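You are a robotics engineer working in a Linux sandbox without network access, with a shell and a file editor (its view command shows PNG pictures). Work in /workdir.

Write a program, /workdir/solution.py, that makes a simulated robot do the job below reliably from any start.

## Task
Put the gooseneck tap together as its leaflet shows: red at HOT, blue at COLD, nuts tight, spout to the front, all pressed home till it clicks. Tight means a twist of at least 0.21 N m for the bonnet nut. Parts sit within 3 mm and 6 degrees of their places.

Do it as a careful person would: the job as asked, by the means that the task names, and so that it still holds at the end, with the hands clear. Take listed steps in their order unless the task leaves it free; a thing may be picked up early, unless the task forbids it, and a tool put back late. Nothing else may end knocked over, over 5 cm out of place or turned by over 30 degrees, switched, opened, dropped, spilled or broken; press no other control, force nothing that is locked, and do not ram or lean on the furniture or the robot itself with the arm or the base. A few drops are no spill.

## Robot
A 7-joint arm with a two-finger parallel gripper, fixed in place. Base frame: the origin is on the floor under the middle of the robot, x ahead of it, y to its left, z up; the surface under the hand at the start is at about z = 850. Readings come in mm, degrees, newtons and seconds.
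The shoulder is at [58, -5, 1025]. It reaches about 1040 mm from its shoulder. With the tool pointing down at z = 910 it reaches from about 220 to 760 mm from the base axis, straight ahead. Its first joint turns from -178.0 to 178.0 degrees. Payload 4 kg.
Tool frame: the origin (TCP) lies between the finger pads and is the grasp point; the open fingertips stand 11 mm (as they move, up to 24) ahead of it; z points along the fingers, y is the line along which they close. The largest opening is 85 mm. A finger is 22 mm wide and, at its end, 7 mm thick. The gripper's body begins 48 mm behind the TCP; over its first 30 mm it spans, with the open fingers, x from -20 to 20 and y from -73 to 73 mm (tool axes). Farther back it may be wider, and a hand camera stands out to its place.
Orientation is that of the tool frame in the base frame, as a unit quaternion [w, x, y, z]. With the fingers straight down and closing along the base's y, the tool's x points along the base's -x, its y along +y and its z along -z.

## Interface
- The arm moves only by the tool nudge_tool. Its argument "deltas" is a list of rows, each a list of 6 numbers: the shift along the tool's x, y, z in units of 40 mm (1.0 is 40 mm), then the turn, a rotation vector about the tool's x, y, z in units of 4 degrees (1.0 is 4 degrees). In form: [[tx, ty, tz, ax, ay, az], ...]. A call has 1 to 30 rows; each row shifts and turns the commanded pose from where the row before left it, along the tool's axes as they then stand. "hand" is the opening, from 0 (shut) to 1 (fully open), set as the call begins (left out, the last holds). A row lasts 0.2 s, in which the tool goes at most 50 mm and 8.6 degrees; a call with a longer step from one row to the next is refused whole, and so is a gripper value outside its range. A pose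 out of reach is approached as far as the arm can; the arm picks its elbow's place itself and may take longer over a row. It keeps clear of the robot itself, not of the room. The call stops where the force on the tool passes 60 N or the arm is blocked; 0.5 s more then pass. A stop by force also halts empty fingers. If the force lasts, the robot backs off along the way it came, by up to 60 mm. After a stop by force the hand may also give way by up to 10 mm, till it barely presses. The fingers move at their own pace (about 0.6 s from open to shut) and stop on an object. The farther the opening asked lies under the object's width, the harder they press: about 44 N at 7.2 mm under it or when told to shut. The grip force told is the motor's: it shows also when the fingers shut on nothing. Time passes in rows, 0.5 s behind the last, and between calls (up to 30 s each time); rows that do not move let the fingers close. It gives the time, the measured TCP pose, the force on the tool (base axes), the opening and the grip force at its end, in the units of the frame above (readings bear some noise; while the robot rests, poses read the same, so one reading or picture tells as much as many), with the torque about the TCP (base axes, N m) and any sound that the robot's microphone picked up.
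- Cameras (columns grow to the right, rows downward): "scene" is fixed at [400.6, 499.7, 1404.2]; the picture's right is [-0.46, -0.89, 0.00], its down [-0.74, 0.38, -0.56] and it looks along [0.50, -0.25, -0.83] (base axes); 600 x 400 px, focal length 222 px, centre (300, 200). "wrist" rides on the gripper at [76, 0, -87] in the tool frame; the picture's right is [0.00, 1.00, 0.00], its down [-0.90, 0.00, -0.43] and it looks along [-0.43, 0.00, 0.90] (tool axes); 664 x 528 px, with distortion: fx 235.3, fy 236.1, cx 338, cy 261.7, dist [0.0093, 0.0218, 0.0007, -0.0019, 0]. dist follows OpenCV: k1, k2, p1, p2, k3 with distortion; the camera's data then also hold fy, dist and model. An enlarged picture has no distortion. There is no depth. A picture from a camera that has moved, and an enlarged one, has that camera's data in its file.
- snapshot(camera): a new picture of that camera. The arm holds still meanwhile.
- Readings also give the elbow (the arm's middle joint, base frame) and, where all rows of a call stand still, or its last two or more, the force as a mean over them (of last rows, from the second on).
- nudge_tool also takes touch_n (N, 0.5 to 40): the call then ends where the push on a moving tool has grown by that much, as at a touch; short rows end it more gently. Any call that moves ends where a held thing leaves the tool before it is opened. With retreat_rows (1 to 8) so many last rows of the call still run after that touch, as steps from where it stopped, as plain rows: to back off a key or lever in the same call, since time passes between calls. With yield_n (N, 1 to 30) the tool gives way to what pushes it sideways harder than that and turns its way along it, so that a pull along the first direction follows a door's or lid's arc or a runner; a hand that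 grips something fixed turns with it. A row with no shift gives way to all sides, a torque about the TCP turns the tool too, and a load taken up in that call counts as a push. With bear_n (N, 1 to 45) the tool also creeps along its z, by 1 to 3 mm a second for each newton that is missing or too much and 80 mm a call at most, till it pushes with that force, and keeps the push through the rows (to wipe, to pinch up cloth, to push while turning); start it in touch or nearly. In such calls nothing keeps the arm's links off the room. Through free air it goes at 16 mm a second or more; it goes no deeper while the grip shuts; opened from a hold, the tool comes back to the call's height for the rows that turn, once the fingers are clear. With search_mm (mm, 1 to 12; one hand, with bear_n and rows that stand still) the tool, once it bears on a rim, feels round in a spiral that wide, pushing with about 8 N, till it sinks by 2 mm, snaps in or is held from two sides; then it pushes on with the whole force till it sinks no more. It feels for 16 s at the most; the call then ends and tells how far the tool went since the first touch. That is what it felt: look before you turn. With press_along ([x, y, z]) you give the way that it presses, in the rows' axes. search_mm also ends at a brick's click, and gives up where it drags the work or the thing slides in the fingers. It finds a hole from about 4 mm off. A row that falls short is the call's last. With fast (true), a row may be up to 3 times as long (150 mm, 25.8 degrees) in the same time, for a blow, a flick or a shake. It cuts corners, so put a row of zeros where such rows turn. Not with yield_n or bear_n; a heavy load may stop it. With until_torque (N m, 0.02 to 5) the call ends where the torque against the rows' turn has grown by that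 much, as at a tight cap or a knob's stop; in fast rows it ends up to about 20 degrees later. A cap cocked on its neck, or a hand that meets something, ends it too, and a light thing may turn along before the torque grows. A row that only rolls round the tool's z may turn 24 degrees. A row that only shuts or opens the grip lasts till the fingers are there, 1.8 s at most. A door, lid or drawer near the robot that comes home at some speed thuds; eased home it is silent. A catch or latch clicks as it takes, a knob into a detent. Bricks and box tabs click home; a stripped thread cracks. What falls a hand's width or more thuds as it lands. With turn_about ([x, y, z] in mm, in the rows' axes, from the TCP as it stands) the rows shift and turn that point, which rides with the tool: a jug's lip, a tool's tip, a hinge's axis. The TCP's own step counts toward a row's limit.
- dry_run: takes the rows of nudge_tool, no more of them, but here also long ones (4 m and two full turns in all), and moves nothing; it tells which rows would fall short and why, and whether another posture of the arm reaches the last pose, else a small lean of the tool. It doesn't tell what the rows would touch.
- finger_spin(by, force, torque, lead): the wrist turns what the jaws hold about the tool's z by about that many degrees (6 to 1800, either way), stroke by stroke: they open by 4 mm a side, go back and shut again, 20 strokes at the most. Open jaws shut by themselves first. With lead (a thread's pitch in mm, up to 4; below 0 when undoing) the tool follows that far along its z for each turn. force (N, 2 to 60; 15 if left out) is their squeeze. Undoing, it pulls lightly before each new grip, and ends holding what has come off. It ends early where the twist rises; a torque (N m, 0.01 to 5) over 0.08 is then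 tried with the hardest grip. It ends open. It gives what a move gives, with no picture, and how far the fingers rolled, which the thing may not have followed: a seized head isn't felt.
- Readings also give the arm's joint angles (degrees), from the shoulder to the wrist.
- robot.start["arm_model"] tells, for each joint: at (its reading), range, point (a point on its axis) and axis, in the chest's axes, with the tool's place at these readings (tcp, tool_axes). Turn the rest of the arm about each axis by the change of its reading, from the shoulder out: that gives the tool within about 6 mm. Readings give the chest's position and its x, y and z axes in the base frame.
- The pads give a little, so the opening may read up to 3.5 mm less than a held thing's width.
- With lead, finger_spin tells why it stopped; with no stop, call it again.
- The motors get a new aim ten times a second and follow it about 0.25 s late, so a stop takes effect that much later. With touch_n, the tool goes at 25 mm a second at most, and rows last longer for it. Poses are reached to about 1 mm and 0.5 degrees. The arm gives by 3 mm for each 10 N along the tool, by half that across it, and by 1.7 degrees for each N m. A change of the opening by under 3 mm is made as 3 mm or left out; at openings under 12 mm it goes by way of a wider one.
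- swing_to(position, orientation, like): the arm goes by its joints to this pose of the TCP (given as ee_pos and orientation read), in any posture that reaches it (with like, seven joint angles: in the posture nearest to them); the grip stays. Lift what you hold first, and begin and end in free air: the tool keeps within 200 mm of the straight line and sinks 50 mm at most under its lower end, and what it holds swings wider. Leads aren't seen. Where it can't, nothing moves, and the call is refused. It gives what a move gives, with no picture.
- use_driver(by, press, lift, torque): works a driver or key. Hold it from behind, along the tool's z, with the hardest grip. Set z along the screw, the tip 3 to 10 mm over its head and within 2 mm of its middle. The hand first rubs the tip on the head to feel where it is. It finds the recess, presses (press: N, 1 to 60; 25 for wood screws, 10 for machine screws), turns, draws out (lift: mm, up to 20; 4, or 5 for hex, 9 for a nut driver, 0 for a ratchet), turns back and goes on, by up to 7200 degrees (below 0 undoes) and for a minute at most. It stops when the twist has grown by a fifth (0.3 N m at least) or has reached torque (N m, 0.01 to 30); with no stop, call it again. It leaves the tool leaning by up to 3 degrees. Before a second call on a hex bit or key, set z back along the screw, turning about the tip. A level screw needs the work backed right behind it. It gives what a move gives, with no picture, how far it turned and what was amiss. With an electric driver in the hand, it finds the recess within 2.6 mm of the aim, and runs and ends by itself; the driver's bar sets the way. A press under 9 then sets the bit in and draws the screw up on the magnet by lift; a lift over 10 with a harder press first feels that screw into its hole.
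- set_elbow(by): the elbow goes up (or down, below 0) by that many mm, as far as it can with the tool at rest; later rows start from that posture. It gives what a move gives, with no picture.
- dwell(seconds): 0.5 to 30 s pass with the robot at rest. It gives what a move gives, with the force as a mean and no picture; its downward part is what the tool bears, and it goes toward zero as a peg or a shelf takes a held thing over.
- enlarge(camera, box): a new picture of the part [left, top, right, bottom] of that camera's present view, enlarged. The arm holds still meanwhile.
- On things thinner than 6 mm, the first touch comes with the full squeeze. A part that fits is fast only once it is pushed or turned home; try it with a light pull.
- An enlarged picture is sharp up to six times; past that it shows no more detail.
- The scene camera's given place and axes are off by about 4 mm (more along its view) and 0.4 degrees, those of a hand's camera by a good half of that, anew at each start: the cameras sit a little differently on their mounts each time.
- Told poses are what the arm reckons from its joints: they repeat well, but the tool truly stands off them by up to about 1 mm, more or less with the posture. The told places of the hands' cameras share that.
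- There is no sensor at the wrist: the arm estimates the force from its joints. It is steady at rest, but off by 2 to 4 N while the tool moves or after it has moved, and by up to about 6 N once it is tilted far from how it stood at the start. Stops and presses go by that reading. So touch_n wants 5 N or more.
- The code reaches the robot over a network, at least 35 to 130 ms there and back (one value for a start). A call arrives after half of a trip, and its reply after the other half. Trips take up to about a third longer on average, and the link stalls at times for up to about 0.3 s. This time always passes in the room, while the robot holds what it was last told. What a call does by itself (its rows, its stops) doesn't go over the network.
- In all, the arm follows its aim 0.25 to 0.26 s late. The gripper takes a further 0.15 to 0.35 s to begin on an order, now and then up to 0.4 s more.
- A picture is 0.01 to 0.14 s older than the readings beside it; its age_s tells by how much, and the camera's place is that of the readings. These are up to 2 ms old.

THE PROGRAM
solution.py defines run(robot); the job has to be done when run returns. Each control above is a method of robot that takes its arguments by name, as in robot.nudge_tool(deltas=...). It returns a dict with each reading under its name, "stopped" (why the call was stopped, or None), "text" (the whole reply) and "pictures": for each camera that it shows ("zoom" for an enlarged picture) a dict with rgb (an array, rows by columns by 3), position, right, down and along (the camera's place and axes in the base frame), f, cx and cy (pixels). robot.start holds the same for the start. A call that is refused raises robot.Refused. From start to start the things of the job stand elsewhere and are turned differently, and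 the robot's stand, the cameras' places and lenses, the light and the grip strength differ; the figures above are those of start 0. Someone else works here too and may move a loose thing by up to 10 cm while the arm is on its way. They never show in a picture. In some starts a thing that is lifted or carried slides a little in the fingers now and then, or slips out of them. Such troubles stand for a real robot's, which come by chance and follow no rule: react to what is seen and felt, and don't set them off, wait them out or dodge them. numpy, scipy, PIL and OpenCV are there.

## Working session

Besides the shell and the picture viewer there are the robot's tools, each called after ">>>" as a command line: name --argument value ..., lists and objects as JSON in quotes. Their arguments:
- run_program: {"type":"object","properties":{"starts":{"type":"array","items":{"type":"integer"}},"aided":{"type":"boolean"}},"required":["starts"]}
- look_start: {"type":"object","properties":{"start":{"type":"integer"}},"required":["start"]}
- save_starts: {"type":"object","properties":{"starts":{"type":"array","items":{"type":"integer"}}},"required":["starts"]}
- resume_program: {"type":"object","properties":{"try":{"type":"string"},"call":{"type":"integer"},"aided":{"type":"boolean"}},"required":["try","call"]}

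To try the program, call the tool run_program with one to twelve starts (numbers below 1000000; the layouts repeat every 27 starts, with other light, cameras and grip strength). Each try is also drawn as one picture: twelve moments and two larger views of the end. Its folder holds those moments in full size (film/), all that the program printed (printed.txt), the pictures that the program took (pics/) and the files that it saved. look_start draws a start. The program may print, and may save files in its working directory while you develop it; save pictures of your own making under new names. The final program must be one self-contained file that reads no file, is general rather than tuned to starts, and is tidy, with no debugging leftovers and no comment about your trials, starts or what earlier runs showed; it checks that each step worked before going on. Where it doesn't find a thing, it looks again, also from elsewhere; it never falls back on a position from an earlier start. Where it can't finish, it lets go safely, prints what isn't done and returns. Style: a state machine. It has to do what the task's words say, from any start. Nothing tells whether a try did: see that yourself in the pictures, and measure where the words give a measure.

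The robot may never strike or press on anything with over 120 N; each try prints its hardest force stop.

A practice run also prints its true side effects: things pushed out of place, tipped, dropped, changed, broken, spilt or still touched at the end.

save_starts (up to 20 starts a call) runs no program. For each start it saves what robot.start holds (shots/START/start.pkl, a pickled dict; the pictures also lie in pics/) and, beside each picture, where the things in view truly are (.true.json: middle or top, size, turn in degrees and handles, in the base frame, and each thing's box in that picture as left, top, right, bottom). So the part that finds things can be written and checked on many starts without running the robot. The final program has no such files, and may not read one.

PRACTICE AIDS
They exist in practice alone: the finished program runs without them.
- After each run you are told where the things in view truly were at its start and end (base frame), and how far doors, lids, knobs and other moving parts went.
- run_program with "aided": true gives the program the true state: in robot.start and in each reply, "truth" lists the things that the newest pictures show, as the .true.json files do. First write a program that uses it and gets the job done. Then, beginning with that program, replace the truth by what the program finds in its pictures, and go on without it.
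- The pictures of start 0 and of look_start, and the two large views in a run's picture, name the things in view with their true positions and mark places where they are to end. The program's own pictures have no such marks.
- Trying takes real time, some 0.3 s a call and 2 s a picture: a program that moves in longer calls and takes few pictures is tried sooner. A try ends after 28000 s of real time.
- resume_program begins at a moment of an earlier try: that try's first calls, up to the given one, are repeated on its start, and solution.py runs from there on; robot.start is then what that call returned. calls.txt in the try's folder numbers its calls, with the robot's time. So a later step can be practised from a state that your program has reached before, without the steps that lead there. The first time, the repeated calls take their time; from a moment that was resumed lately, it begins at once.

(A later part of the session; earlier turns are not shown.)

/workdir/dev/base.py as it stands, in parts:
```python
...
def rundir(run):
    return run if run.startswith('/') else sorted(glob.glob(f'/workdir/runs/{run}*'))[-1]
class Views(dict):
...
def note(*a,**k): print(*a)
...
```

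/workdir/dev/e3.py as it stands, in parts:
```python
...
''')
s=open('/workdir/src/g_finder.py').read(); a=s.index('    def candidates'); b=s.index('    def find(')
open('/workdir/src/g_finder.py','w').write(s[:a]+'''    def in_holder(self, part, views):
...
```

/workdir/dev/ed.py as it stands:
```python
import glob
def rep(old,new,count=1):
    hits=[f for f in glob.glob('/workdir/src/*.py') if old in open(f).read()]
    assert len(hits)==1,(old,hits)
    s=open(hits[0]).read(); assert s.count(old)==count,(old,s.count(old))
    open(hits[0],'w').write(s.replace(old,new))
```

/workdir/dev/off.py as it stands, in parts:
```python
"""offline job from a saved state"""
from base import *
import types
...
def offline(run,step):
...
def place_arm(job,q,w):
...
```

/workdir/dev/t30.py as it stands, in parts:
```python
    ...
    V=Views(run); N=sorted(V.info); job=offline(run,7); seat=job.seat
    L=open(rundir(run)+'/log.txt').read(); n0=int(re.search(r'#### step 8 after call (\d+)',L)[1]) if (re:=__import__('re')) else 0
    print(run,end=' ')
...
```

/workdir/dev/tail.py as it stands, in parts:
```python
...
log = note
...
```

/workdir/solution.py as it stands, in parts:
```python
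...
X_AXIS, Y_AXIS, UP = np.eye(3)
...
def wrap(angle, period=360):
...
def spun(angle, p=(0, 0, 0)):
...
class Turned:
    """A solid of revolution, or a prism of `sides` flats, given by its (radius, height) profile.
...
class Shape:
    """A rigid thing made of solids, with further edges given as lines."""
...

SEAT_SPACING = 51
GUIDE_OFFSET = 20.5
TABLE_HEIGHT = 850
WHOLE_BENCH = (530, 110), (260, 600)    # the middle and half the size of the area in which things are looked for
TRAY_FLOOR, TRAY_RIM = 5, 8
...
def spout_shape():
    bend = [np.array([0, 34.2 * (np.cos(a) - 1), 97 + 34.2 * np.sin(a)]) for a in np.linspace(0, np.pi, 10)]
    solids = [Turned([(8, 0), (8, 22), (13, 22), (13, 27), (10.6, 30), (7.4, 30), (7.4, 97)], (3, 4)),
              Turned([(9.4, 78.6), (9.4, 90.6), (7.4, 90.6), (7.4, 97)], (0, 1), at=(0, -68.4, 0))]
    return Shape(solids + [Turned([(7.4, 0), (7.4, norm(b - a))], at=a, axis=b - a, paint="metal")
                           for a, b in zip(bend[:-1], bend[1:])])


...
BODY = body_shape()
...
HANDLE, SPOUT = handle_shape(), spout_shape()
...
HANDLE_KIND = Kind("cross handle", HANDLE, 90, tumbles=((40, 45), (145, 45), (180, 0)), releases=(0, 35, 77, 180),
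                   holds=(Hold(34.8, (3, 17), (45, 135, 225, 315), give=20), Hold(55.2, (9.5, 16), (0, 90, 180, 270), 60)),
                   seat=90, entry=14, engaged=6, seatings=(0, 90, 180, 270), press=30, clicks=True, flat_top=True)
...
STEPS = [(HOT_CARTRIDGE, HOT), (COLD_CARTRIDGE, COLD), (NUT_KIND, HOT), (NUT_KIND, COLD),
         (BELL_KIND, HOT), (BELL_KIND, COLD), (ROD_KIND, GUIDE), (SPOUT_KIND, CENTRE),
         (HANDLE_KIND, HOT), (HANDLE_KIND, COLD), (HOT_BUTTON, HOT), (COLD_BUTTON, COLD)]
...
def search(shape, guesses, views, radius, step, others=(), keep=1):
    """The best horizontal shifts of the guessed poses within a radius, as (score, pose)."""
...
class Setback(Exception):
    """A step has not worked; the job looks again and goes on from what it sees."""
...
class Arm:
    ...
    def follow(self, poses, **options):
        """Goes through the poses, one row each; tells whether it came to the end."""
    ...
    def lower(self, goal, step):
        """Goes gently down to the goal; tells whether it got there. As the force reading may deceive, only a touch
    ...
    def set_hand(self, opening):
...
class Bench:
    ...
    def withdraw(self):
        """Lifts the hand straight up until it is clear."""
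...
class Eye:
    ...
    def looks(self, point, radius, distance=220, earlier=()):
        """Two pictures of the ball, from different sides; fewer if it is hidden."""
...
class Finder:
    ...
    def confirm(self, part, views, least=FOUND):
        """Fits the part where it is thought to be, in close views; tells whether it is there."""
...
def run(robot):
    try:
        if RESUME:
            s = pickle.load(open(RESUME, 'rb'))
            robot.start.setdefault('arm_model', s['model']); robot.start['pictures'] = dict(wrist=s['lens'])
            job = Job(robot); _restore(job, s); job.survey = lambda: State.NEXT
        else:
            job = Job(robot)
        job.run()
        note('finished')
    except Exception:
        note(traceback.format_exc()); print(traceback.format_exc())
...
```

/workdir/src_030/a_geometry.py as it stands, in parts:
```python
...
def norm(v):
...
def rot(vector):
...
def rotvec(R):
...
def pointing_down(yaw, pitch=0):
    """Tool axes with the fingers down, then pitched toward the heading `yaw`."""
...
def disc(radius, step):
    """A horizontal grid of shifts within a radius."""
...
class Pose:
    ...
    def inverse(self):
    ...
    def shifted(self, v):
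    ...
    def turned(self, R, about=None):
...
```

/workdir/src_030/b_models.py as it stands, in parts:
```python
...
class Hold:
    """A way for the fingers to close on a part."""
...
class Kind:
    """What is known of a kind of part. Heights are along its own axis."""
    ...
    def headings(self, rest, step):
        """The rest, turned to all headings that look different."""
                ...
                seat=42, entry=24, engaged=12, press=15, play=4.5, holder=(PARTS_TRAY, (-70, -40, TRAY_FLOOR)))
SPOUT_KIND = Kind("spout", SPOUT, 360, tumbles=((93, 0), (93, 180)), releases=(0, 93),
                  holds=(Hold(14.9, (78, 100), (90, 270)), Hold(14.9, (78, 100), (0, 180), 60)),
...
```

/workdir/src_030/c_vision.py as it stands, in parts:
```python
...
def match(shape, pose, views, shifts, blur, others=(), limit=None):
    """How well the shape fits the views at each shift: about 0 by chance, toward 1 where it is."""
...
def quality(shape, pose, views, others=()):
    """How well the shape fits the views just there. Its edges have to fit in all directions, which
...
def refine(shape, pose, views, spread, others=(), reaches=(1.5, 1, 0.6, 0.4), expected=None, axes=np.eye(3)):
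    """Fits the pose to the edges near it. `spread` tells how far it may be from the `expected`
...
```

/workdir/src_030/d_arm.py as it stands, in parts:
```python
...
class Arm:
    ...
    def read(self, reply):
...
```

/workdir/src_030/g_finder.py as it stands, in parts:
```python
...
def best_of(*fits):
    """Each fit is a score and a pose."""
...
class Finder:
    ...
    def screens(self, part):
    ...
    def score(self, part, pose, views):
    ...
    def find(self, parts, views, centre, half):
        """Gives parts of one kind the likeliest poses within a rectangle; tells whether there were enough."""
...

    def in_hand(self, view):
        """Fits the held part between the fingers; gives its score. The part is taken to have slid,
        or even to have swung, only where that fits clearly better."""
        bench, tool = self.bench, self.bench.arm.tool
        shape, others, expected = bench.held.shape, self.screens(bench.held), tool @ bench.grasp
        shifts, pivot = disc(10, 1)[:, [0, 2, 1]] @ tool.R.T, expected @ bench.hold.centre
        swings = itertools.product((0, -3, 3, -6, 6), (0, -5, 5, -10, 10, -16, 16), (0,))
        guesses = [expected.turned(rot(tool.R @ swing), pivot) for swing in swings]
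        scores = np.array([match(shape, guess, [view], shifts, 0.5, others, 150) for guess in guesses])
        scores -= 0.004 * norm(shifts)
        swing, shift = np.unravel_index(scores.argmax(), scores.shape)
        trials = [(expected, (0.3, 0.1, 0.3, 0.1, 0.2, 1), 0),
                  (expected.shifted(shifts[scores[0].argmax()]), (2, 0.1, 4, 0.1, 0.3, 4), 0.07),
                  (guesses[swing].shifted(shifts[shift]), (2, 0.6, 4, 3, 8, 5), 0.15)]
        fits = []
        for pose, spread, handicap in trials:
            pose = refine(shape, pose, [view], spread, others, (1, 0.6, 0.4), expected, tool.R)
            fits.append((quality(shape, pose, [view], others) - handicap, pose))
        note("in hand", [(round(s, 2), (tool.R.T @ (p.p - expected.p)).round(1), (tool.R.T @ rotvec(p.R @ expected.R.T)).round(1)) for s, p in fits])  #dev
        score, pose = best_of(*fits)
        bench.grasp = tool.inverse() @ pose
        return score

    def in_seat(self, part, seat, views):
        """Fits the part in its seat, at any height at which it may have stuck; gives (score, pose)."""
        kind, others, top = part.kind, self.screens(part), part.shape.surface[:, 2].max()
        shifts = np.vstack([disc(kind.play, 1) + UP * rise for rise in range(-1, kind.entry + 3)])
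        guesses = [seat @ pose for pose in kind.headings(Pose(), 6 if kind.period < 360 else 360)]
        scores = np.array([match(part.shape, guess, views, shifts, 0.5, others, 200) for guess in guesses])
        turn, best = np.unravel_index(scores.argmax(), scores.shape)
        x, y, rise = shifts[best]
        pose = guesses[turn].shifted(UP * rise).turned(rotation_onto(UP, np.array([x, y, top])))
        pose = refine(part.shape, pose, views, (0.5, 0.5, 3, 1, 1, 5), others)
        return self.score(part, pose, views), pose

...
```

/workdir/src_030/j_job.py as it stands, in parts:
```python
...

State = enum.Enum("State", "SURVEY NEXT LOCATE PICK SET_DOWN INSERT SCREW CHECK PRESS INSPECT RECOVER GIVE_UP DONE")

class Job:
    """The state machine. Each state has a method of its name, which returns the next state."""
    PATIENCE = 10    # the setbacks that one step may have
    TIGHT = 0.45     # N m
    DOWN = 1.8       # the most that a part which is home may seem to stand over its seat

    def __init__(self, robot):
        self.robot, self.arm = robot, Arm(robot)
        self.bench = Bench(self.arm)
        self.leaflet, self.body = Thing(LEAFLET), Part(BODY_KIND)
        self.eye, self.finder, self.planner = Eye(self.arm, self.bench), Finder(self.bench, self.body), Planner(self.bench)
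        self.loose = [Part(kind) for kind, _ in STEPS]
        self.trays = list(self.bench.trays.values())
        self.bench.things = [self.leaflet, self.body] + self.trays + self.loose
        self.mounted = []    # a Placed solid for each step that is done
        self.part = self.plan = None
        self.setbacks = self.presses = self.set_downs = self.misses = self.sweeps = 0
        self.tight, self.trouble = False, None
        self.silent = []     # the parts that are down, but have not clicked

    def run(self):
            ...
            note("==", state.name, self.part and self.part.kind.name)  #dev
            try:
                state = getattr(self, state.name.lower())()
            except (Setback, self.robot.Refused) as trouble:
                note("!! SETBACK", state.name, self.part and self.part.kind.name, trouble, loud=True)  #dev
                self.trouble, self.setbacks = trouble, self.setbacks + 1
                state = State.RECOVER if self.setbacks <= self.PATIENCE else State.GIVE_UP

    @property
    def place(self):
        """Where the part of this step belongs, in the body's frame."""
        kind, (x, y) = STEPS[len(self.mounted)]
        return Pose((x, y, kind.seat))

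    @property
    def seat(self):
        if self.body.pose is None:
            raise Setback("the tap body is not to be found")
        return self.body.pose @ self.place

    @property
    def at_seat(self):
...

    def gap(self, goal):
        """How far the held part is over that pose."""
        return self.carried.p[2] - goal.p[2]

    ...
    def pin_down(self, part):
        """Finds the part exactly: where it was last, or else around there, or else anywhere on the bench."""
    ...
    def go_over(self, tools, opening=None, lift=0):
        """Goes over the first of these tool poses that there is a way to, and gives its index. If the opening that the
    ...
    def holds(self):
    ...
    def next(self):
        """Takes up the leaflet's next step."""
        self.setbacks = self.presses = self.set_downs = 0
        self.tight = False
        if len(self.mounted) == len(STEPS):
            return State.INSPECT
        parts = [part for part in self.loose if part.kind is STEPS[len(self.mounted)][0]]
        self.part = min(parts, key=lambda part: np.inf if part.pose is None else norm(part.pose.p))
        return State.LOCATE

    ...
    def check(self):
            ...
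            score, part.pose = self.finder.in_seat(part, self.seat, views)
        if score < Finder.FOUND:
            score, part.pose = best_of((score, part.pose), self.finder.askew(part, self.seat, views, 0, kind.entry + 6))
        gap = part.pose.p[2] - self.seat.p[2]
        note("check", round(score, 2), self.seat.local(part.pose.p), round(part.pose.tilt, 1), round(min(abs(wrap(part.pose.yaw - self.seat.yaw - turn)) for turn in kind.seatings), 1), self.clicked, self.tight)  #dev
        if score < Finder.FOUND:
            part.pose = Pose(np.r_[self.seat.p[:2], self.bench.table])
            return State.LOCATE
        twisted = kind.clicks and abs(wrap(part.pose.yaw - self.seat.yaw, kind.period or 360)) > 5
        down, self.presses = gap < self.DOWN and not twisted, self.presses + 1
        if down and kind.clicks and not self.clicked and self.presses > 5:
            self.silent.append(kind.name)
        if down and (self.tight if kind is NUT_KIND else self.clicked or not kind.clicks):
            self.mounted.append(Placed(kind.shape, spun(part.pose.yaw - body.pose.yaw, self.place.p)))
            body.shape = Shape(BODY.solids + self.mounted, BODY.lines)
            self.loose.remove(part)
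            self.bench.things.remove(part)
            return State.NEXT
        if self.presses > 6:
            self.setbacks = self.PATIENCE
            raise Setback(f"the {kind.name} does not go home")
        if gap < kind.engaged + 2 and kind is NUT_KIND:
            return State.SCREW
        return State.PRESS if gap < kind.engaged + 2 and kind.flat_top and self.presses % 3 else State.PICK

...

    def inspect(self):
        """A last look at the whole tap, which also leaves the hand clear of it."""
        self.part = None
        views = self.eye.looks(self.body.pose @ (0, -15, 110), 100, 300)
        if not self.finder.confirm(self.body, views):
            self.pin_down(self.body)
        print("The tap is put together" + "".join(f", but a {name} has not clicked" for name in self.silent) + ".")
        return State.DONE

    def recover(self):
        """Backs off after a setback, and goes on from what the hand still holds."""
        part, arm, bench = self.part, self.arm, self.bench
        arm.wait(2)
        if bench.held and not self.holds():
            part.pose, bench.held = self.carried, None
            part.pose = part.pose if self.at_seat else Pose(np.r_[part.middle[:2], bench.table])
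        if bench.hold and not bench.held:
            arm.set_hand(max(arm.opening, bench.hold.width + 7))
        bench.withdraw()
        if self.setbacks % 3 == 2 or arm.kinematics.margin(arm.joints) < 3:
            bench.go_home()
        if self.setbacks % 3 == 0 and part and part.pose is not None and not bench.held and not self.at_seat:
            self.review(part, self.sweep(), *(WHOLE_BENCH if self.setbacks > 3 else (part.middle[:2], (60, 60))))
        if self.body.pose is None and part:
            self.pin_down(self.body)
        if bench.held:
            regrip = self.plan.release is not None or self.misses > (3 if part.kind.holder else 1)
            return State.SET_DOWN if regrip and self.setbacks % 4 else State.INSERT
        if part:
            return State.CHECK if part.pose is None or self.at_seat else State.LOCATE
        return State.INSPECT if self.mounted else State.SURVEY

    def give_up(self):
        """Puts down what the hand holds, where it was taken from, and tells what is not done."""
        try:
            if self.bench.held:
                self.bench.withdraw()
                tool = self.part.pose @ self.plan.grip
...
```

View /workdir/dev/m1.png

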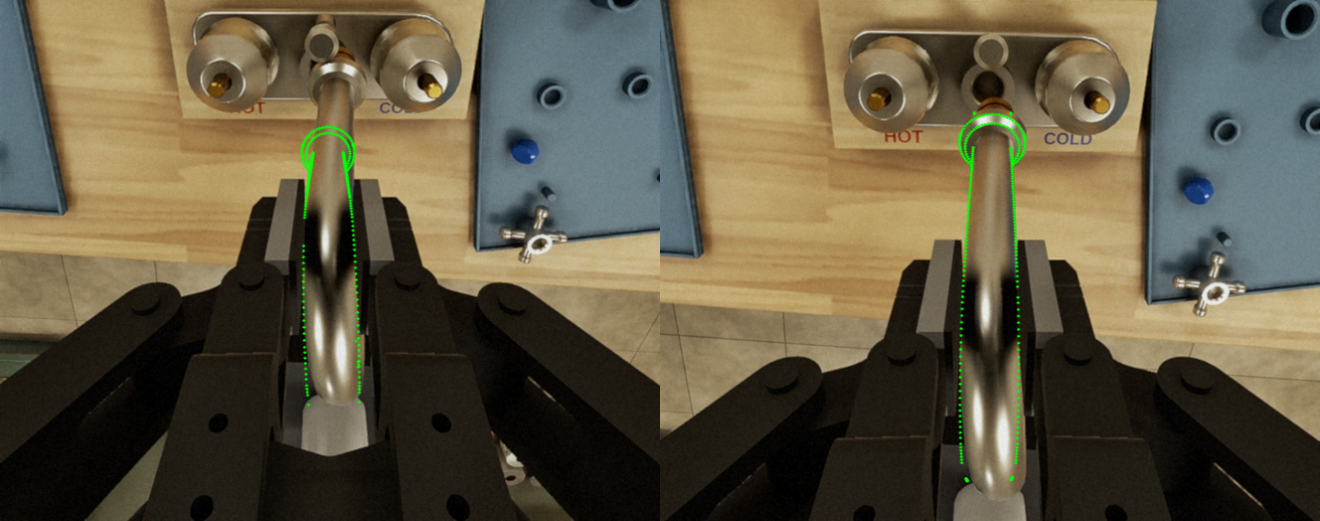

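```bash
cd /workdir/dev; cat > p10.py <<'EOF'
from ed import rep
s=open('/workdir/src/g_finder.py').read()
a=s.index('        shifts, pivot = disc(10, 1)'); b=s.index('        note("in hand"')
s=s[:a]+'''        reach, pivot = max(10, 0.4 * shape.radius), expected @ bench.hold.centre
        shifts, guesses = disc(reach, 1)[:, [0, 2, 1]] @ tool.R.T, []
        for swing in itertools.product((0, -3, 3, -6, 6), (0, -5, 5, -10, 10, -16, 16, -22, 22), (0,)):
            guess = expected.turned(rot(tool.R @ swing), pivot)
            scores = match(shape, guess, [view], shifts, 0.5, others, 150) - 0.04 * norm(shifts) / reach
            guesses.append((scores.max(), guess.shifted(shifts[scores.argmax()])))
        trials = [(expected, expected, (0.3, 0.1, 0.3, 0.1, 0.2, 1), 0),
                  (guesses[0][1], expected, (2, 0.1, 4, 0.1, 0.3, 4), 0.07)]
        trials += [(guess, guess, (2, 0.6, 4, 3, 8, 5), 0.17) for _, guess in sorted(guesses, key=lambda g: -g[0])[:4]]
        fits = []
        for guess, likeliest, spread, handicap in trials:
            pose = refine(shape, guess, [view], spread, others, (1, 0.6, 0.4), likeliest, tool.R)
            fits.append((quality(shape, pose, [view], others) - handicap, pose))
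'''+s[b:]
open('/workdir/src/g_finder.py','w').write(s)
rep('''        guesses = [seat @ pose for pose in kind.headings(Pose(), 6 if kind.period < 360 else 360)]
''','''        guesses = [seat @ pose for pose in kind.headings(Pose(), 6 if kind.period < 360 else 2)]
''')
EOF
python p10.py; cat > t32.py <<'EOF'
from off import *
import base,re
g=base.Finder.find.__globals__; g['note']=lambda *a,**k: None
# in-hand regression: first look after each pick, from the planned grip
for run in sys.argv[1:]:
    V=Views(run); L=open(rundir(run)+'/log.txt').read().split('#### step ')[1:13]; print(run[-2:],end=' ')
    for k,txt in enumerate(L):
        for m in re.finditer(r'plan \d+ \[([^]]*)\] (\S+) (\S+) \S+ None 0?\d\n(?:(?!plan|SETBACK).*\n)*?\[(\d+) \d+s\] in hand (.*)',txt):
            if int(m[3]): continue
            job=offline(run,k); part=job.part; v=V[int(m[4])]; job.arm.tool=v.tool
            grip=Pose([float(x) for x in m[1].split()],pointing_down(float(m[2])))
            job.bench.held,job.bench.hold,job.bench.grasp=part,part.kind.holds[0],grip.inverse(); v.screens.append((part.shape,v.tool@job.bench.grasp))
            e=v.tool@job.bench.grasp; s=job.finder.in_hand(v); p=v.tool@job.bench.grasp
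            old=[float(x) for x in re.findall(r'\((-?[\d.]+), \(',m[5])]
            d=v.tool.R.T@(p.p-e.p); a=v.tool.R.T@rotvec(p.R@e.R.T)
            if np.argmax(old) or norm(d)>1.5 or norm(a)>2 or abs(s-max(old))>.15: print(f'\n   {k} n{m[4]} {s:.2f} d{d.round(1)} a{a.round(1)} old',re.sub(r'[ ()]','',m[5])[:120],end='')
            else: print('.',end='')
    print(flush=True)
EOF
(python t32.py 030_start{65,66,67,68,69,70} > o1.txt 2>&1 &); python t32.py 030_start{71,72,73,74,75,76} > o2.txt 2>&1; sleep 20; cat o1.txt o2.txt
```

```text
65 ....
   4 n161 0.54 d[ 0.2 -0.1 -1.7] a[-0.1  0.4  0.7] old [0.56,[0.3,-0.1,-0.4],[-0.1,0.1,0.],0.54,[-0.2,-0.1,-0.9],[-0.1,-0.2,-0.3],0.46,[0.4,0.3,-1.2],[-0.8,-0.,0.]]......
66 .....
   5 n194 0.51 d[0.2 0.  4.8] a[ 0.  -0.3  0.1] old [0.07,[0.3,-0.,-0.],[-0.,-0.1,-0.],0.51,[0.5,0.,4.9],[0.,-0.2,-0.1],0.43,[0.5,-0.,5.],[0.1,-0.2,-0.]].
   7 n268 0.13 d[23.2 -0.2 20.5] a[ 0.1 -0.1  0.2] old [0.2,[-0.3,-0.,-0.2],[0.,-0.2,0.3],0.07,[-1.9,-0.,-0.8],[0.,0.,0.4],0.17,[-0.7,-0.9,-1.2],[-5.5,-5.1,-0.]]
   7 n326 0.57 d[-11.9  -0.3  -3.7] a[ 0.1 -8.6  0.4] old [0.61,[-0.,-0.,0.3],[-0.1,-0.1,0.6],0.64,[0.2,-0.,2.1],[-0.1,-0.,0.6],0.46,[1.1,-0.2,6.8],[-0.1,0.8,0.3]].
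   9 n413 0.45 d[-0.2  1.9 -3.3] a[-7.9  0.2 -0.2] old [0.21,[-0.2,-0.3,-0.2],[-0.1,0.,1.4],0.08,[-2.1,-0.,3.2],[-0.,0.,1.6],0.46,[0.,1.6,-0.6],[-7.2,0.1,0.7]].
67 ............
68 ....
   4 n179 0.55 d[ 1.2  0.2 -2.7] a[ 0.1 -0.1  0.1] old [0.59,[0.,0.3,-0.4],[0.1,0.,-0.1],0.54,[1.5,0.2,-2.2],[0.1,-0.2,-0.2],0.54,[1.2,0.2,-1.2],[0.6,0.3,-0.]].....
69 ....
   4 n181 0.56 d[-7.9  0.  -0.2] a[-0.4 -5.4 -0.1] old [0.72,[0.5,-0.,-0.2],[-0.1,0.,-0.6],0.66,[1.2,-0.,-0.9],[-0.,0.3,-1.7],0.58,[1.2,-0.,-0.6],[-0.2,0.6,-0.1]]
   5 n208 0.63 d[ 0.4 -0.2 -0.4] a[-0.1  0.1  0. ] old [0.59,[0.1,-0.1,0.1],[-0.1,-0.2,-0.],0.61,[1.3,-0.1,-0.8],[-0.1,0.,0.1],0.53,[1.3,-0.1,-0.9],[-0.2,-0.1,0.]].....
70 ..
   2 n101 0.78 d[-0.4  0.2 -2.6] a[ 0.  -0.2  0.2] old [0.21,[0.2,0.1,-0.],[0.,-0.1,0.4],0.78,[0.2,0.2,-2.9],[0.,-0.2,0.1],0.68,[0.1,0.3,-2.8],[-0.1,-0.5,-0.1]].....
   8 n292 0.55 d[-0.9 -0.1  4.9] a[ 0.4 -4.1  0.1] old [0.67,[-0.3,0.,-0.2],[0.,0.3,0.1],0.62,[-0.2,0.1,-0.2],[0.,0.5,0.1],0.57,[0.3,-0.1,-0.3],[0.4,1.7,0.2]]...
71 ....
   4 n161 0.59 d[ 1.1  0.1 -3.1] a[ 0.1 -0.1  0.2] old [0.56,[-0.1,0.1,-0.5],[0.,-0.1,0.],0.52,[0.2,0.1,-1.],[0.1,-0.3,1.1],0.48,[0.1,0.2,-1.5],[0.1,-1.6,0.]]
   5 n207 0.60 d[ 1.5  0.1 -2.3] a[-0.   0.1  0. ] old [0.62,[0.4,0.,-0.6],[0.,0.,-0.],0.6,[1.5,0.1,-1.6],[0.,0.1,-0.1],0.53,[1.5,0.3,-1.5],[-0.3,0.3,0.]]......
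72 ..
   2 n102 0.77 d[ 0.4 -0.  -6. ] a[-0.  -0.2  0.1] old [0.07,[-0.3,0.1,-0.1],[0.,0.,-0.4],0.77,[-0.4,-0.,-5.5],[-0.,-0.1,-0.],0.68,[-0.5,-0.1,-5.3],[0.1,-0.5,0.]]....
   8 n292 0.50 d[ 0.4  1.5 -0.8] a[-6.  -0.1 -0. ] old [0.32,[0.3,-0.2,0.2],[-0.1,-0.,0.2],0.28,[1.,-0.2,-0.5],[-0.1,0.,0.6],0.52,[1.1,1.4,-0.7],[-5.5,-0.1,-0.1]]...
73 ....
   7 n281 0.35 d[17.9  5.  20.3] a[-3.  13.3 -0.9] old [-0.01,[0.,-0.,-0.],[-0.,-0.,-0.1],-0.08,[-4.8,0.1,2.],[0.1,0.1,0.5],-0.13,[4.,1.7,22.],[0.5,-8.7,5.6]]....
74 .......
   8 n326 0.57 d[0.  0.2 0.1] a[0.1 0.2 0. ] old [0.47,[-0.6,0.1,-0.5],[0.,0.2,-0.7],0.53,[-0.9,0.2,-0.5],[0.1,0.4,-0.1],0.49,[-0.5,0.3,-0.5],[-0.1,1.7,-0.1]]...
75 .....
   7 n248 0.58 d[-2.3  0.   6. ] a[ 0.1  0.  -0.4] old [0.7,[-0.1,-0.,-0.1],[0.,0.1,-0.7],0.57,[-2.1,0.1,5.4],[0.2,0.,-0.3],0.47,[-1.9,0.2,5.8],[0.2,-0.4,-0.4]]....
76 ........
   7 n310 0.42 d[-2.3  0.  23.6] a[ 0.1 -0.  -0.1] old [0.61,[-0.1,-0.,0.1],[-0.,0.1,-0.5],0.61,[-1.2,0.,4.],[0.1,0.,-0.5],0.46,[-0.7,0.4,5.8],[0.,1.,-0.7]]....
```

```bash
cd /workdir/dev; cat > p11.py <<'EOF'
from ed import rep
s=open('/workdir/src/g_finder.py').read()
a=s.index('    def in_hand(self, view):'); b=s.index('    def in_seat(')
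s=s[:a]+'''    def in_hand(self, view):
        """Fits the held part between the fingers; gives its score. The part is taken to have slid,
        or even to have swung, only where that fits clearly better."""
        bench, tool = self.bench, self.bench.arm.tool
        shape, others, expected = bench.held.shape, self.screens(bench.held), tool @ bench.grasp

        def guesses(reach, rolls=(0,), pitches=(0,)):
            shifts, found = disc(reach, 1)[:, [0, 2, 1]] @ tool.R.T, []
            for swing in itertools.product(rolls, pitches, (0,)):
                guess = expected.turned(rot(tool.R @ swing), expected @ bench.hold.centre)
                scores = match(shape, guess, [view], shifts, 0.5, others, 150) - 0.04 * norm(shifts) / reach
                found.append((scores.max(), guess.shifted(shifts[scores.argmax()])))
            return [guess for _, guess in sorted(found, key=lambda f: -f[0])]

        def fit(guess, likeliest, spread, handicap):
            pose = refine(shape, guess, [view], spread, others, (1, 0.6, 0.4), likeliest, tool.R)
            return quality(shape, pose, [view], others) - handicap, pose

        rolls, loose = (0, -3, 3, -6, 6), (2, 0.6, 4, 3, 8, 5)
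        fits = [fit(expected, expected, (0.3, 0.1, 0.3, 0.1, 0.2, 1), 0),
                fit(guesses(10)[0], expected, (2, 0.1, 4, 0.1, 0.3, 4), 0.07),
                fit(guesses(10, rolls, (0, -5, 5, -10, 10, -16, 16))[0], expected, loose, 0.15)]
        if best_of(*fits)[0] < self.FOUND:
            fits += [fit(guess, guess, loose, 0.18) for guess in guesses(10 + shape.radius / 3, rolls, range(-25, 26, 5))[:5]]
'''+s[s.index('        note("in hand"'):]
open('/workdir/src/g_finder.py','w').write(s)
rep('''SPOUT_KIND = Kind(''','''SPOUT_BEND = Hold(14.9, (128, 134))
SPOUT_KIND = Kind(''')
EOF
python p11.py; git -C /workdir status 2>/dev/null | head -1; python t32.py 030_start{66,73,76}; sed -n '/#### step 7 /,/#### step 8 /p' ../runs/030_start66/log.txt | grep -vE "picture|deltas: 2, hand" | sed -E 's/ q=\[[^]]*\]//; s/ M=\[[^]]*\]//; s/\. nudge_ //; s/stopped in row.*as much a/TOUCH/' | cut -c1-190 | awk '!/^\[[0-9]+ [0-9]+s\] \{deltas: [0-9]+\} /' | head -60
```

```text
66 .....
   5 n194 0.51 d[0.2 0.  4.8] a[ 0.  -0.3  0.1] old [0.07,[0.3,-0.,-0.],[-0.,-0.1,-0.],0.51,[0.5,0.,4.9],[0.,-0.2,-0.1],0.43,[0.5,-0.,5.],[0.1,-0.2,-0.]].
   7 n268 0.13 d[22.1 -0.1 23. ] a[ 0.  -0.7 -0.1] old [0.2,[-0.3,-0.,-0.2],[0.,-0.2,0.3],0.07,[-1.9,-0.,-0.8],[0.,0.,0.4],0.17,[-0.7,-0.9,-1.2],[-5.5,-5.1,-0.]]
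   7 n326 0.63 d[-0.2 -0.   3.5] a[-0.  -0.   0.3] old [0.61,[-0.,-0.,0.3],[-0.1,-0.1,0.6],0.64,[0.2,-0.,2.1],[-0.1,-0.,0.6],0.46,[1.1,-0.2,6.8],[-0.1,0.8,0.3]].
   9 n413 0.47 d[-0.3  1.6 -3.2] a[-7.2  0.3  0.6] old [0.21,[-0.2,-0.3,-0.2],[-0.1,0.,1.4],0.08,[-2.1,-0.,3.2],[-0.,0.,1.6],0.46,[0.,1.6,-0.6],[-7.2,0.1,0.7]].
73 ....
   7 n281 0.34 d[17.9  5.  20.3] a[-3.  13.3 -0.9] old [-0.01,[0.,-0.,-0.],[-0.,-0.,-0.1],-0.08,[-4.8,0.1,2.],[0.1,0.1,0.5],-0.13,[4.,1.7,22.],[0.5,-8.7,5.6]]....
76 ........
   7 n310 0.49 d[-1.2  0.   7.4] a[-0.  -0.  -0.4] old [0.61,[-0.1,-0.,0.1],[-0.,0.1,-0.5],0.61,[-1.2,0.,4.],[0.1,0.,-0.5],0.46,[-0.7,0.4,5.8],[0.,1.,-0.7]]....
[235 1905s] #### step 7 after call 235
[235 1905s] == LOCATE spout
[239 1914s] confirm spout 0.81 [584. -276.9 922.5] 0.5 2.0 | truth off [0. -0.9 -1.5] yaw 0.0 tilt 2
[239 1914s] == PICK spout
[241 1919s] plan 6 [0. 0. 102.47] -90 0 27.9 None 2
[242 1921s] {deltas: 5, touch_n: 7} p=[582.8 -245.9 1030.1] yaw=-90 tilt=2.0 F=[-0.8 0.8 1.7] w=28.3/0.0 
[243 1922s] still spout 0.81 [0. 0. 0.] [-0.09 -0.15 0.] -0.15
[244 1927s] {deltas: 20, touch_n: 7} p=[583.6 -245.1 957.7] yaw=-90 tilt=2.0 F=[-2.1 0. 1.4] w=28.3/0.1 
[248 1942s] == INSERT spout
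[249 1945s] !! SETBACK INSERT spout the arm was stopped on its way
[249 1945s] == RECOVER spout
[252 1949s] == LOCATE spout
[256 1969s] confirm spout 0.46 [615.1 -143.8 859.1] -35.3 93.0 | truth off [31.1 132.2 -64.9] yaw 0.0 tilt 2
[260 1986s] confirm spout 0.57 [614.9 -143.7 863.] -34.9 93.6 | truth off [30.9 132.3 -61.] yaw 0.0 tilt 2
[260 1986s] == PICK spout
[262 1999s] plan 284 [-18.19 0. 85.79] 0 100 27.9 93 9
[263 2002s] {deltas: 11, touch_n: 7} p=[649. -126.5 917.1] yaw=-35 tilt=8.7 F=[-0.1 1.2 0.4] w=28.1/0.1 
[264 2003s] still spout 0.45 [0.75 -0.75 0.] [0.39 -0.34 0.01] 0.06
[265 2006s] {deltas: 12, touch_n: 7} p=[649.2 -126.2 876.7] yaw=-35 tilt=8.7 F=[-1.8 -0.6 2.] w=28.1/0.1 
[267 2012s] == SET_DOWN spout
[268 2013s] in hand [(0.2, ([-0.3, -0., -0.2]), ([0., -0.2, 0.3])), (0.07, ([-1.9, -0., -0.8]), ([0., 0., 0.4])), (0.17, ([-0.7, -0.9, -1.2]), ([-5.5, -5.1, -0.]))]
[270 2031s] release [482.97 308.88 882.14] 7 93
[272 2039s] {deltas: 15, touch_n: 7} p=[482.6 309.6 882.3] yaw=-240 tilt=6.5 F=[-2.6 -1.7 1.8] w=15.6/51.1 
[274 2043s] == LOCATE spout
[278 2049s] confirm spout 0.56 [520. 310.8 864.8] -238.9 93.0 | truth off [-64. 586.8 -59.2] yaw 0.0 tilt 2
[278 2049s] == PICK spout
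[280 2055s] plan 154 [-16.85 0. 93.41] 0 48 27.9 0 45
[281 2058s] {deltas: 10, touch_n: 7} p=[479.2 316. 918.6] yaw=-239 tilt=45.0 F=[-2.7 -1.7 0.4] w=28.3/0.0 
[282 2059s] still spout 0.68 [0.75 0. 0.] [0.47 0.34 -0.] 0.07
[283 2061s] {deltas: 11, touch_n: 7} p=[479.4 316.8 880.8] yaw=-239 tilt=45.0 F=[1.3 -0.3 -1.4] w=28.3/0.0 
[285 2066s] == SET_DOWN spout
[286 2068s] in hand [(0.71, ([-0., -0., -0.]), ([0., 0., -0.1])), (0.64, ([0., -0., -0.1]), ([0., 0.1, -0.1])), (0.56, ([0.8, -0.2, -0.4]), ([1.8, 1.7, 1.1]))]
[288 2082s] release [568.69 -250.88 947.69] 48 0
[289 2085s] in hand [(0.55, ([0.1, -0., 0.1]), ([-0., 0., 0.2])), (0.48, ([0.1, -0., 0.5]), ([-0., 0.1, 0.2])), (0.42, ([0.8, -0.2, -0.5]), ([0.1, 1.4, 0.2]))]
[290 2087s] still trim tray 0.73 [0. 0. 0.] [-0.32 -0.22 0.] 0.03
[292 2093s] {deltas: 13, touch_n: 7} p=[568.9 -250.7 973.4] yaw=30 tilt=48.1 F=[0.9 -1.7 -0.8] w=14.8/51.3 
[293 2094s] at entry [0.75 -0.04 25.13] 0.0
[295 2101s] {deltas: 12, touch_n: 6} p=[568.2 -251.6 948.] yaw=30 tilt=48.4 F=[-0.1 -3.1 4.4] w=14.8/50.6 
[295 2101s] touch at gap 0.2 [0.06 -0.62 0.21]
[297 2107s] == LOCATE spout
[300 2112s] . set_el {by: 200} p=[607.7 -185. 1043.7] yaw=30 tilt=0.1 F=[-2.5 -0.2 1.1] w=24.7/0.1 ['out of reach, approached as far as the arm can: row 1']
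[302 2116s] confirm spout 0.5 [603.5 -265.6 923.6] 34.1 1.7 | truth off [19.5 10.4 -0.4] yaw 0.0 tilt 2
[302 2116s] == PICK spout
[304 2119s] plan 4 [0. 0. 102.47] 90 0 27.9 None 2
[305 2120s] {deltas: 3, touch_n: 7} p=[585.6 -239.5 1030.8] yaw=-236 tilt=1.9 F=[-1.5 1.4 1.2] w=28.1/0.0 
[306 2121s] still spout 0.46 [4.5 3.75 0.] [1.61 1.18 0.] 3.48
[306 2121s] !! SETBACK PICK spout the spout is not where it was
[306 2121s] == RECOVER spout
[311 2130s] . swing_ {position: [420.0, 60.0, 1200.0]} p=[420.3 60.1 1200.1] yaw=-150 tilt=0.1 F=[-1. 0.4 -0.5] w=28.1/0.0 
[311 2130s] == LOCATE spout
[315 2136s] confirm spout 0.77 [605.9 -263.8 922.9] 39.4 1.9 | truth off [21.9 12.2 -1.1] yaw 0.0 tilt 2
[315 2136s] == PICK spout
[317 2140s] plan 5 [0. 0. 102.47] 90 0 27.9 None 2
[318 2141s] {deltas: 3, touch_n: 7} p=[585.3 -239.6 1030.] yaw=-231 tilt=2.0 F=[-1.6 -0.6 0.2] w=28.1/0.1 
[319 2143s] still spout 0.77 [0. 0. 0.] [0.05 0.29 -0.] -0.03
[320 2147s] {deltas: 20, touch_n: 7} p=[586. -238.7 957.6] yaw=-231 tilt=2.0 F=[-1.5 1.2 0.4] w=28.1/0.1 
[324 2163s] == INSERT spout
[326 2172s] in hand [(0.61, ([-0., -0., 0.3]), ([-0.1, -0.1, 0.6])), (0.64, ([0.2, -0., 2.1]), ([-0.1, -0., 0.6])), (0.46, ([1.1, -0.2, 6.8]), ([-0.1, 0.8, 0.3]))]
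[327 2175s] still tap body 0.5 [0. 0. 0.] [0.02 0.14 -0.] -0.08
[329 2183s] {deltas: 9, touch_n: 7} p=[556.7 73.9 1022.7] yaw=-208 tilt=0.3 F=[-2.2 -0.6 -2.4] w=14.8/50.7 
```

```bash
cd /workdir/dev; cat > p12.py <<'EOF'
from ed import rep
rep('''SPOUT_BEND = Hold(14.9, (128, 134))
''','')
rep('''SEAT_SPACING = 51
GUIDE_OFFSET = 20.5
''','''SEAT_SPACING = 51
GUIDE_OFFSET = 20.5
BEND_RADIUS, BEND_HEIGHT = 34.2, 97     # of the spout's gooseneck
''')
rep('''    bend = [np.array([0, 34.2 * (np.cos(a) - 1), 97 + 34.2 * np.sin(a)]) for a in np.linspace(0, np.pi, 10)]
    solids = [Turned([(8, 0), (8, 22), (13, 22), (13, 27), (10.6, 30), (7.4, 30), (7.4, 97)], (3, 4)),
              Turned([(9.4, 78.6), (9.4, 90.6), (7.4, 90.6), (7.4, 97)], (0, 1), at=(0, -68.4, 0))]
''','''    bend = [BEND_RADIUS * np.array([0, np.cos(a) - 1, np.sin(a)]) + UP * BEND_HEIGHT for a in np.linspace(0, np.pi, 10)]
    solids = [Turned([(8, 0), (8, 22), (13, 22), (13, 27), (10.6, 30), (7.4, 30), (7.4, BEND_HEIGHT)], (3, 4)),
              Turned([(9.4, 78.6), (9.4, 90.6), (7.4, 90.6), (7.4, BEND_HEIGHT)], (0, 1), at=(0, -2 * BEND_RADIUS, 0))]
''')
rep('CHECK PRESS INSPECT RECOVER','CHECK PRESS INSPECT SWIVEL RECOVER')
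rep('''    DOWN = 1.8       # the most that a part which is home may seem to stand over its seat
''','''    DOWN = 1.8       # the most that a part which is home may seem to stand over its seat
    SQUARE = 3.5     # and the most that it may seem to be turned
''')
rep('self.misses = self.sweeps = 0','self.misses = self.sweeps = self.swivels = 0')
rep('''        self.silent = []     # the parts that are down, but have not clicked
''','''        self.silent = []     # the parts that are down, but have not clicked
''')
rep('''    def gap(self, goal):''','''    @property
    def spout(self):
        """The spout, once it is mounted."""
        return next(solid for solid in self.mounted if solid.shape is SPOUT)

    def gap(self, goal):''')
rep('''        if len(self.mounted) == len(STEPS):
            return State.INSPECT
        parts =''','''        parts =''')
rep('twisted = kind.clicks and abs(wrap(part.pose.yaw - self.seat.yaw, kind.period or 360)) > 5','twisted = kind is HANDLE_KIND and abs(wrap(part.pose.yaw - self.seat.yaw, kind.period)) > self.SQUARE + 1')
rep('''            self.bench.things.remove(part)
            return State.NEXT
''','''            self.bench.things.remove(part)
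            return State.NEXT if self.loose and kind is not SPOUT_KIND else State.INSPECT
''')
s=open('/workdir/src/j_job.py').read()
a=s.index('    def inspect(self):'); b=s.index('    def recover(self):')
s=s[:a]+'''    def inspect(self):
        """Looks at the whole tap, and whether its spout points to the front. This also leaves the hand clear of it."""
        body, self.part = self.body, None
        views = self.eye.looks(body.pose @ (0, -15, 110), 100, 300)
        if not self.finder.confirm(body, views):
            self.pin_down(body)
            raise Setback("the tap body was not where it had been")
        guesses = [body.pose @ spun(turn, self.spout.frame.p) for turn in range(-120, 121)]
        self.spout.frame = body.pose.inverse() @ search(SPOUT, guesses, views, 0, 1)[0][1]
        body.shape = Shape(BODY.solids + self.mounted, BODY.lines)
        turned = abs(wrap(self.spout.frame.yaw)) > self.SQUARE
        note("spout at", self.spout.frame.yaw, loud=turned)  #dev
        if turned and self.swivels < 4:
            return State.SWIVEL
        if self.loose:
            return State.NEXT
        flaws = [f"a {name} has not clicked" for name in self.silent] + turned * ["the spout does not turn to the front"]
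        print("The tap is put together" + "".join(f", but {flaw}" for flaw in flaws) + ".")
        return State.DONE

    def swivel(self):
        """Takes the spout by the top of its bend, and turns it to the front."""
        arm, spout, hold = self.arm, self.body.pose @ self.spout.frame, SPOUT_KIND.holds[0]
        self.swivels += 1
        top = 0, -BEND_RADIUS, BEND_HEIGHT + BEND_RADIUS + 10
        tools = [spout @ Pose(top, pointing_down(side)) for side in hold.sides]
        arm.set_hand(hold.width + 20)
        if not arm.lower(tools[self.go_over(tools, arm.opening)], 4):
            raise Setback("the fingers have not got round the spout")
        arm.set_hand(0)
        arm.follow([arm.aim.turned(rot(UP * turn), spout.p) for turn in np.linspace(0, -wrap(self.spout.frame.yaw), 25)],
                   touch_n=15)
        arm.set_hand(hold.width + 20)
        self.bench.withdraw()
        return State.INSPECT

'''+s[b:]
open('/workdir/src/j_job.py','w').write(s)
EOF
python p12.py; cat > t33.py <<'EOF'
from off import *
import base
g=base.Finder.find.__globals__; g['note']=lambda *a,**k: None
for d in sorted(glob.glob('/workdir/runs/0[23][08]_*/state_12.pkl')):
    d=d.rsplit('/',1)[0]
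    if d[-11:-8] not in ('028','030'): continue
    V=Views(d); job=offline(d,11); N=sorted(V.info)[-2:]; vs=[V[n] for n in N]; body=job.body
    job.finder.confirm(body,vs); t=time.time()
    R=search(SPOUT,[body.pose@spun(t,job.spout.frame.p) for t in range(-120,121)],vs,0,1,keep=241)
    y=[wrap(p.yaw-body.pose.yaw) for s,p in R]
    print(d[-2:],round(y[0]),round(R[0][0],2),next((round(a),round(float(s),2)) for a,(s,p) in zip(y,R) if abs(a-y[0])>3.5),round(time.time()-t),end=' | ',flush=True)
EOF
python t33.py; cd ..; dev/mk.sh 030_start73 8; sed -i 's/job.survey = lambda: State.NEXT/job.survey = lambda: State.INSPECT; job.next = lambda: State.DONE/' solution.py
```

```text
46 2 0.65 (6, 0.4) 4 | 47 -1 0.65 (-6, 0.39) 5 | 49 0 0.6 (4, 0.37) 5 | 54 0 0.64 (4, 0.46) 4 | 55 0 0.61 (4, 0.46) 4 | 56 1 0.58 (5, 0.3) 4 | 58 0 0.6 (-4, 0.42) 5 | 59 0 0.66 (-34, 0.37) 5 | 62 -1 0.65 (-12, 0.32) 4 | 63 0 0.69 (35, 0.44) 4 | 64 1 0.69 (-3, 0.52) 4 | 65 0 0.64 (-5, 0.36) 4 | 66 0 0.64 (4, 0.38) 4 | 67 0 0.64 (4, 0.45) 5 | 68 0 0.62 (4, 0.41) 5 | 69 1 0.63 (5, 0.41) 5 | 70 0 0.64 (-4, 0.44) 5 | 71 0 0.62 (14, 0.34) 5 | 72 0 0.7 (-4, 0.46) 5 | 73 7 0.59 (11, 0.33) 5 | 74 0 0.65 (-5, 0.4) 5 | 75 -1 0.69 (-6, 0.4) 4 | 76 0 0.68 (-4, 0.45) 5 | [364 2554s] #### step 8 after call 364
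2099 solution.py
```

>>> resume_program --try "030_start73" --call 364

```text
start 73: the program ran to its end; ended at 1066 s after 48 calls; force stops 0; side effects: none; picture: runs/031_start73/film.png
truly, at the start (base frame, mm): tap body middle [630.0, 64.0, 885.0], turned -85.0 degrees; hot cartridge middle [546.0, 234.0, 881.0], turned -134.0 degrees; bell cover middle [604.0, 459.0, 877.0], turned 91.0 degrees; cold cartridge middle [542.0, 184.0, 881.0], turned -97.0 degrees; bell cover middle [695.0, 343.0, 877.0], turned 1.0 degrees; drain pull rod middle [561.0, 460.0, 894.0], turned -90.0 degrees; bonnet nut middle [586.0, 303.0, 862.0], turned -101.0 degrees; cross handle middle [492.0, -118.0, 867.0], turned -28.0 degrees; hot button middle [632.0, -272.0, 862.0], turned 77.0 degrees; bonnet nut middle [603.0, 357.0, 862.0], turned 23.0 degrees; cross handle middle [571.0, -291.0, 867.0], turned 179.0 degrees; cold button middle [571.0, -106.0, 862.0], turned -22.0 degrees; gooseneck spout middle [680.0, -181.0, 924.0], turned 5.0 degrees; tap parts tray middle [600.0, 390.0, 864.0], turned -90.0 degrees
truly, at the end (base frame, mm): tap body middle [622.0, 75.0, 885.0], turned -101.0 degrees; hot cartridge middle [633.0, 126.0, 923.0], turned 81.0 degrees; bell cover middle [632.0, 126.0, 914.0], turned 114.0 degrees; cold cartridge middle [613.0, 25.0, 923.0], turned -102.0 degrees; bell cover middle [613.0, 26.0, 914.0], turned 25.0 degrees; drain pull rod middle [644.0, 71.0, 931.0], turned -113.0 degrees; cross handle middle [494.0, -116.0, 867.0], turned 0.0 degrees; hot button middle [639.0, -268.0, 862.0], turned -156.0 degrees; cross handle middle [596.0, -270.0, 867.0], turned -173.0 degrees; cold button middle [567.0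, -90.0, 863.0], turned 5.0 degrees; gooseneck spout middle [590.0, 78.0, 962.0], turned -95.0 degrees; gooseneck tap leaflet middle [865.0, 90.0, 983.0], turned -90.0 degrees; tap parts tray middle [600.0, 390.0, 864.0], turned -90.0 degrees; tap trim tray middle [616.0, -178.0, 863.0], turned -77.0 degrees
truly, parts that move: saturday lid of the weekly pill box turns from 0 (shut) to 120 (open) degrees: -0 at the start, -0 to -0 on the way, -0 at the end
spout at 6.999999999999986
spout at 6.999999999999986
spout at 6.999999999999986
spout at 7.0
spout at 6.999999999999986
```

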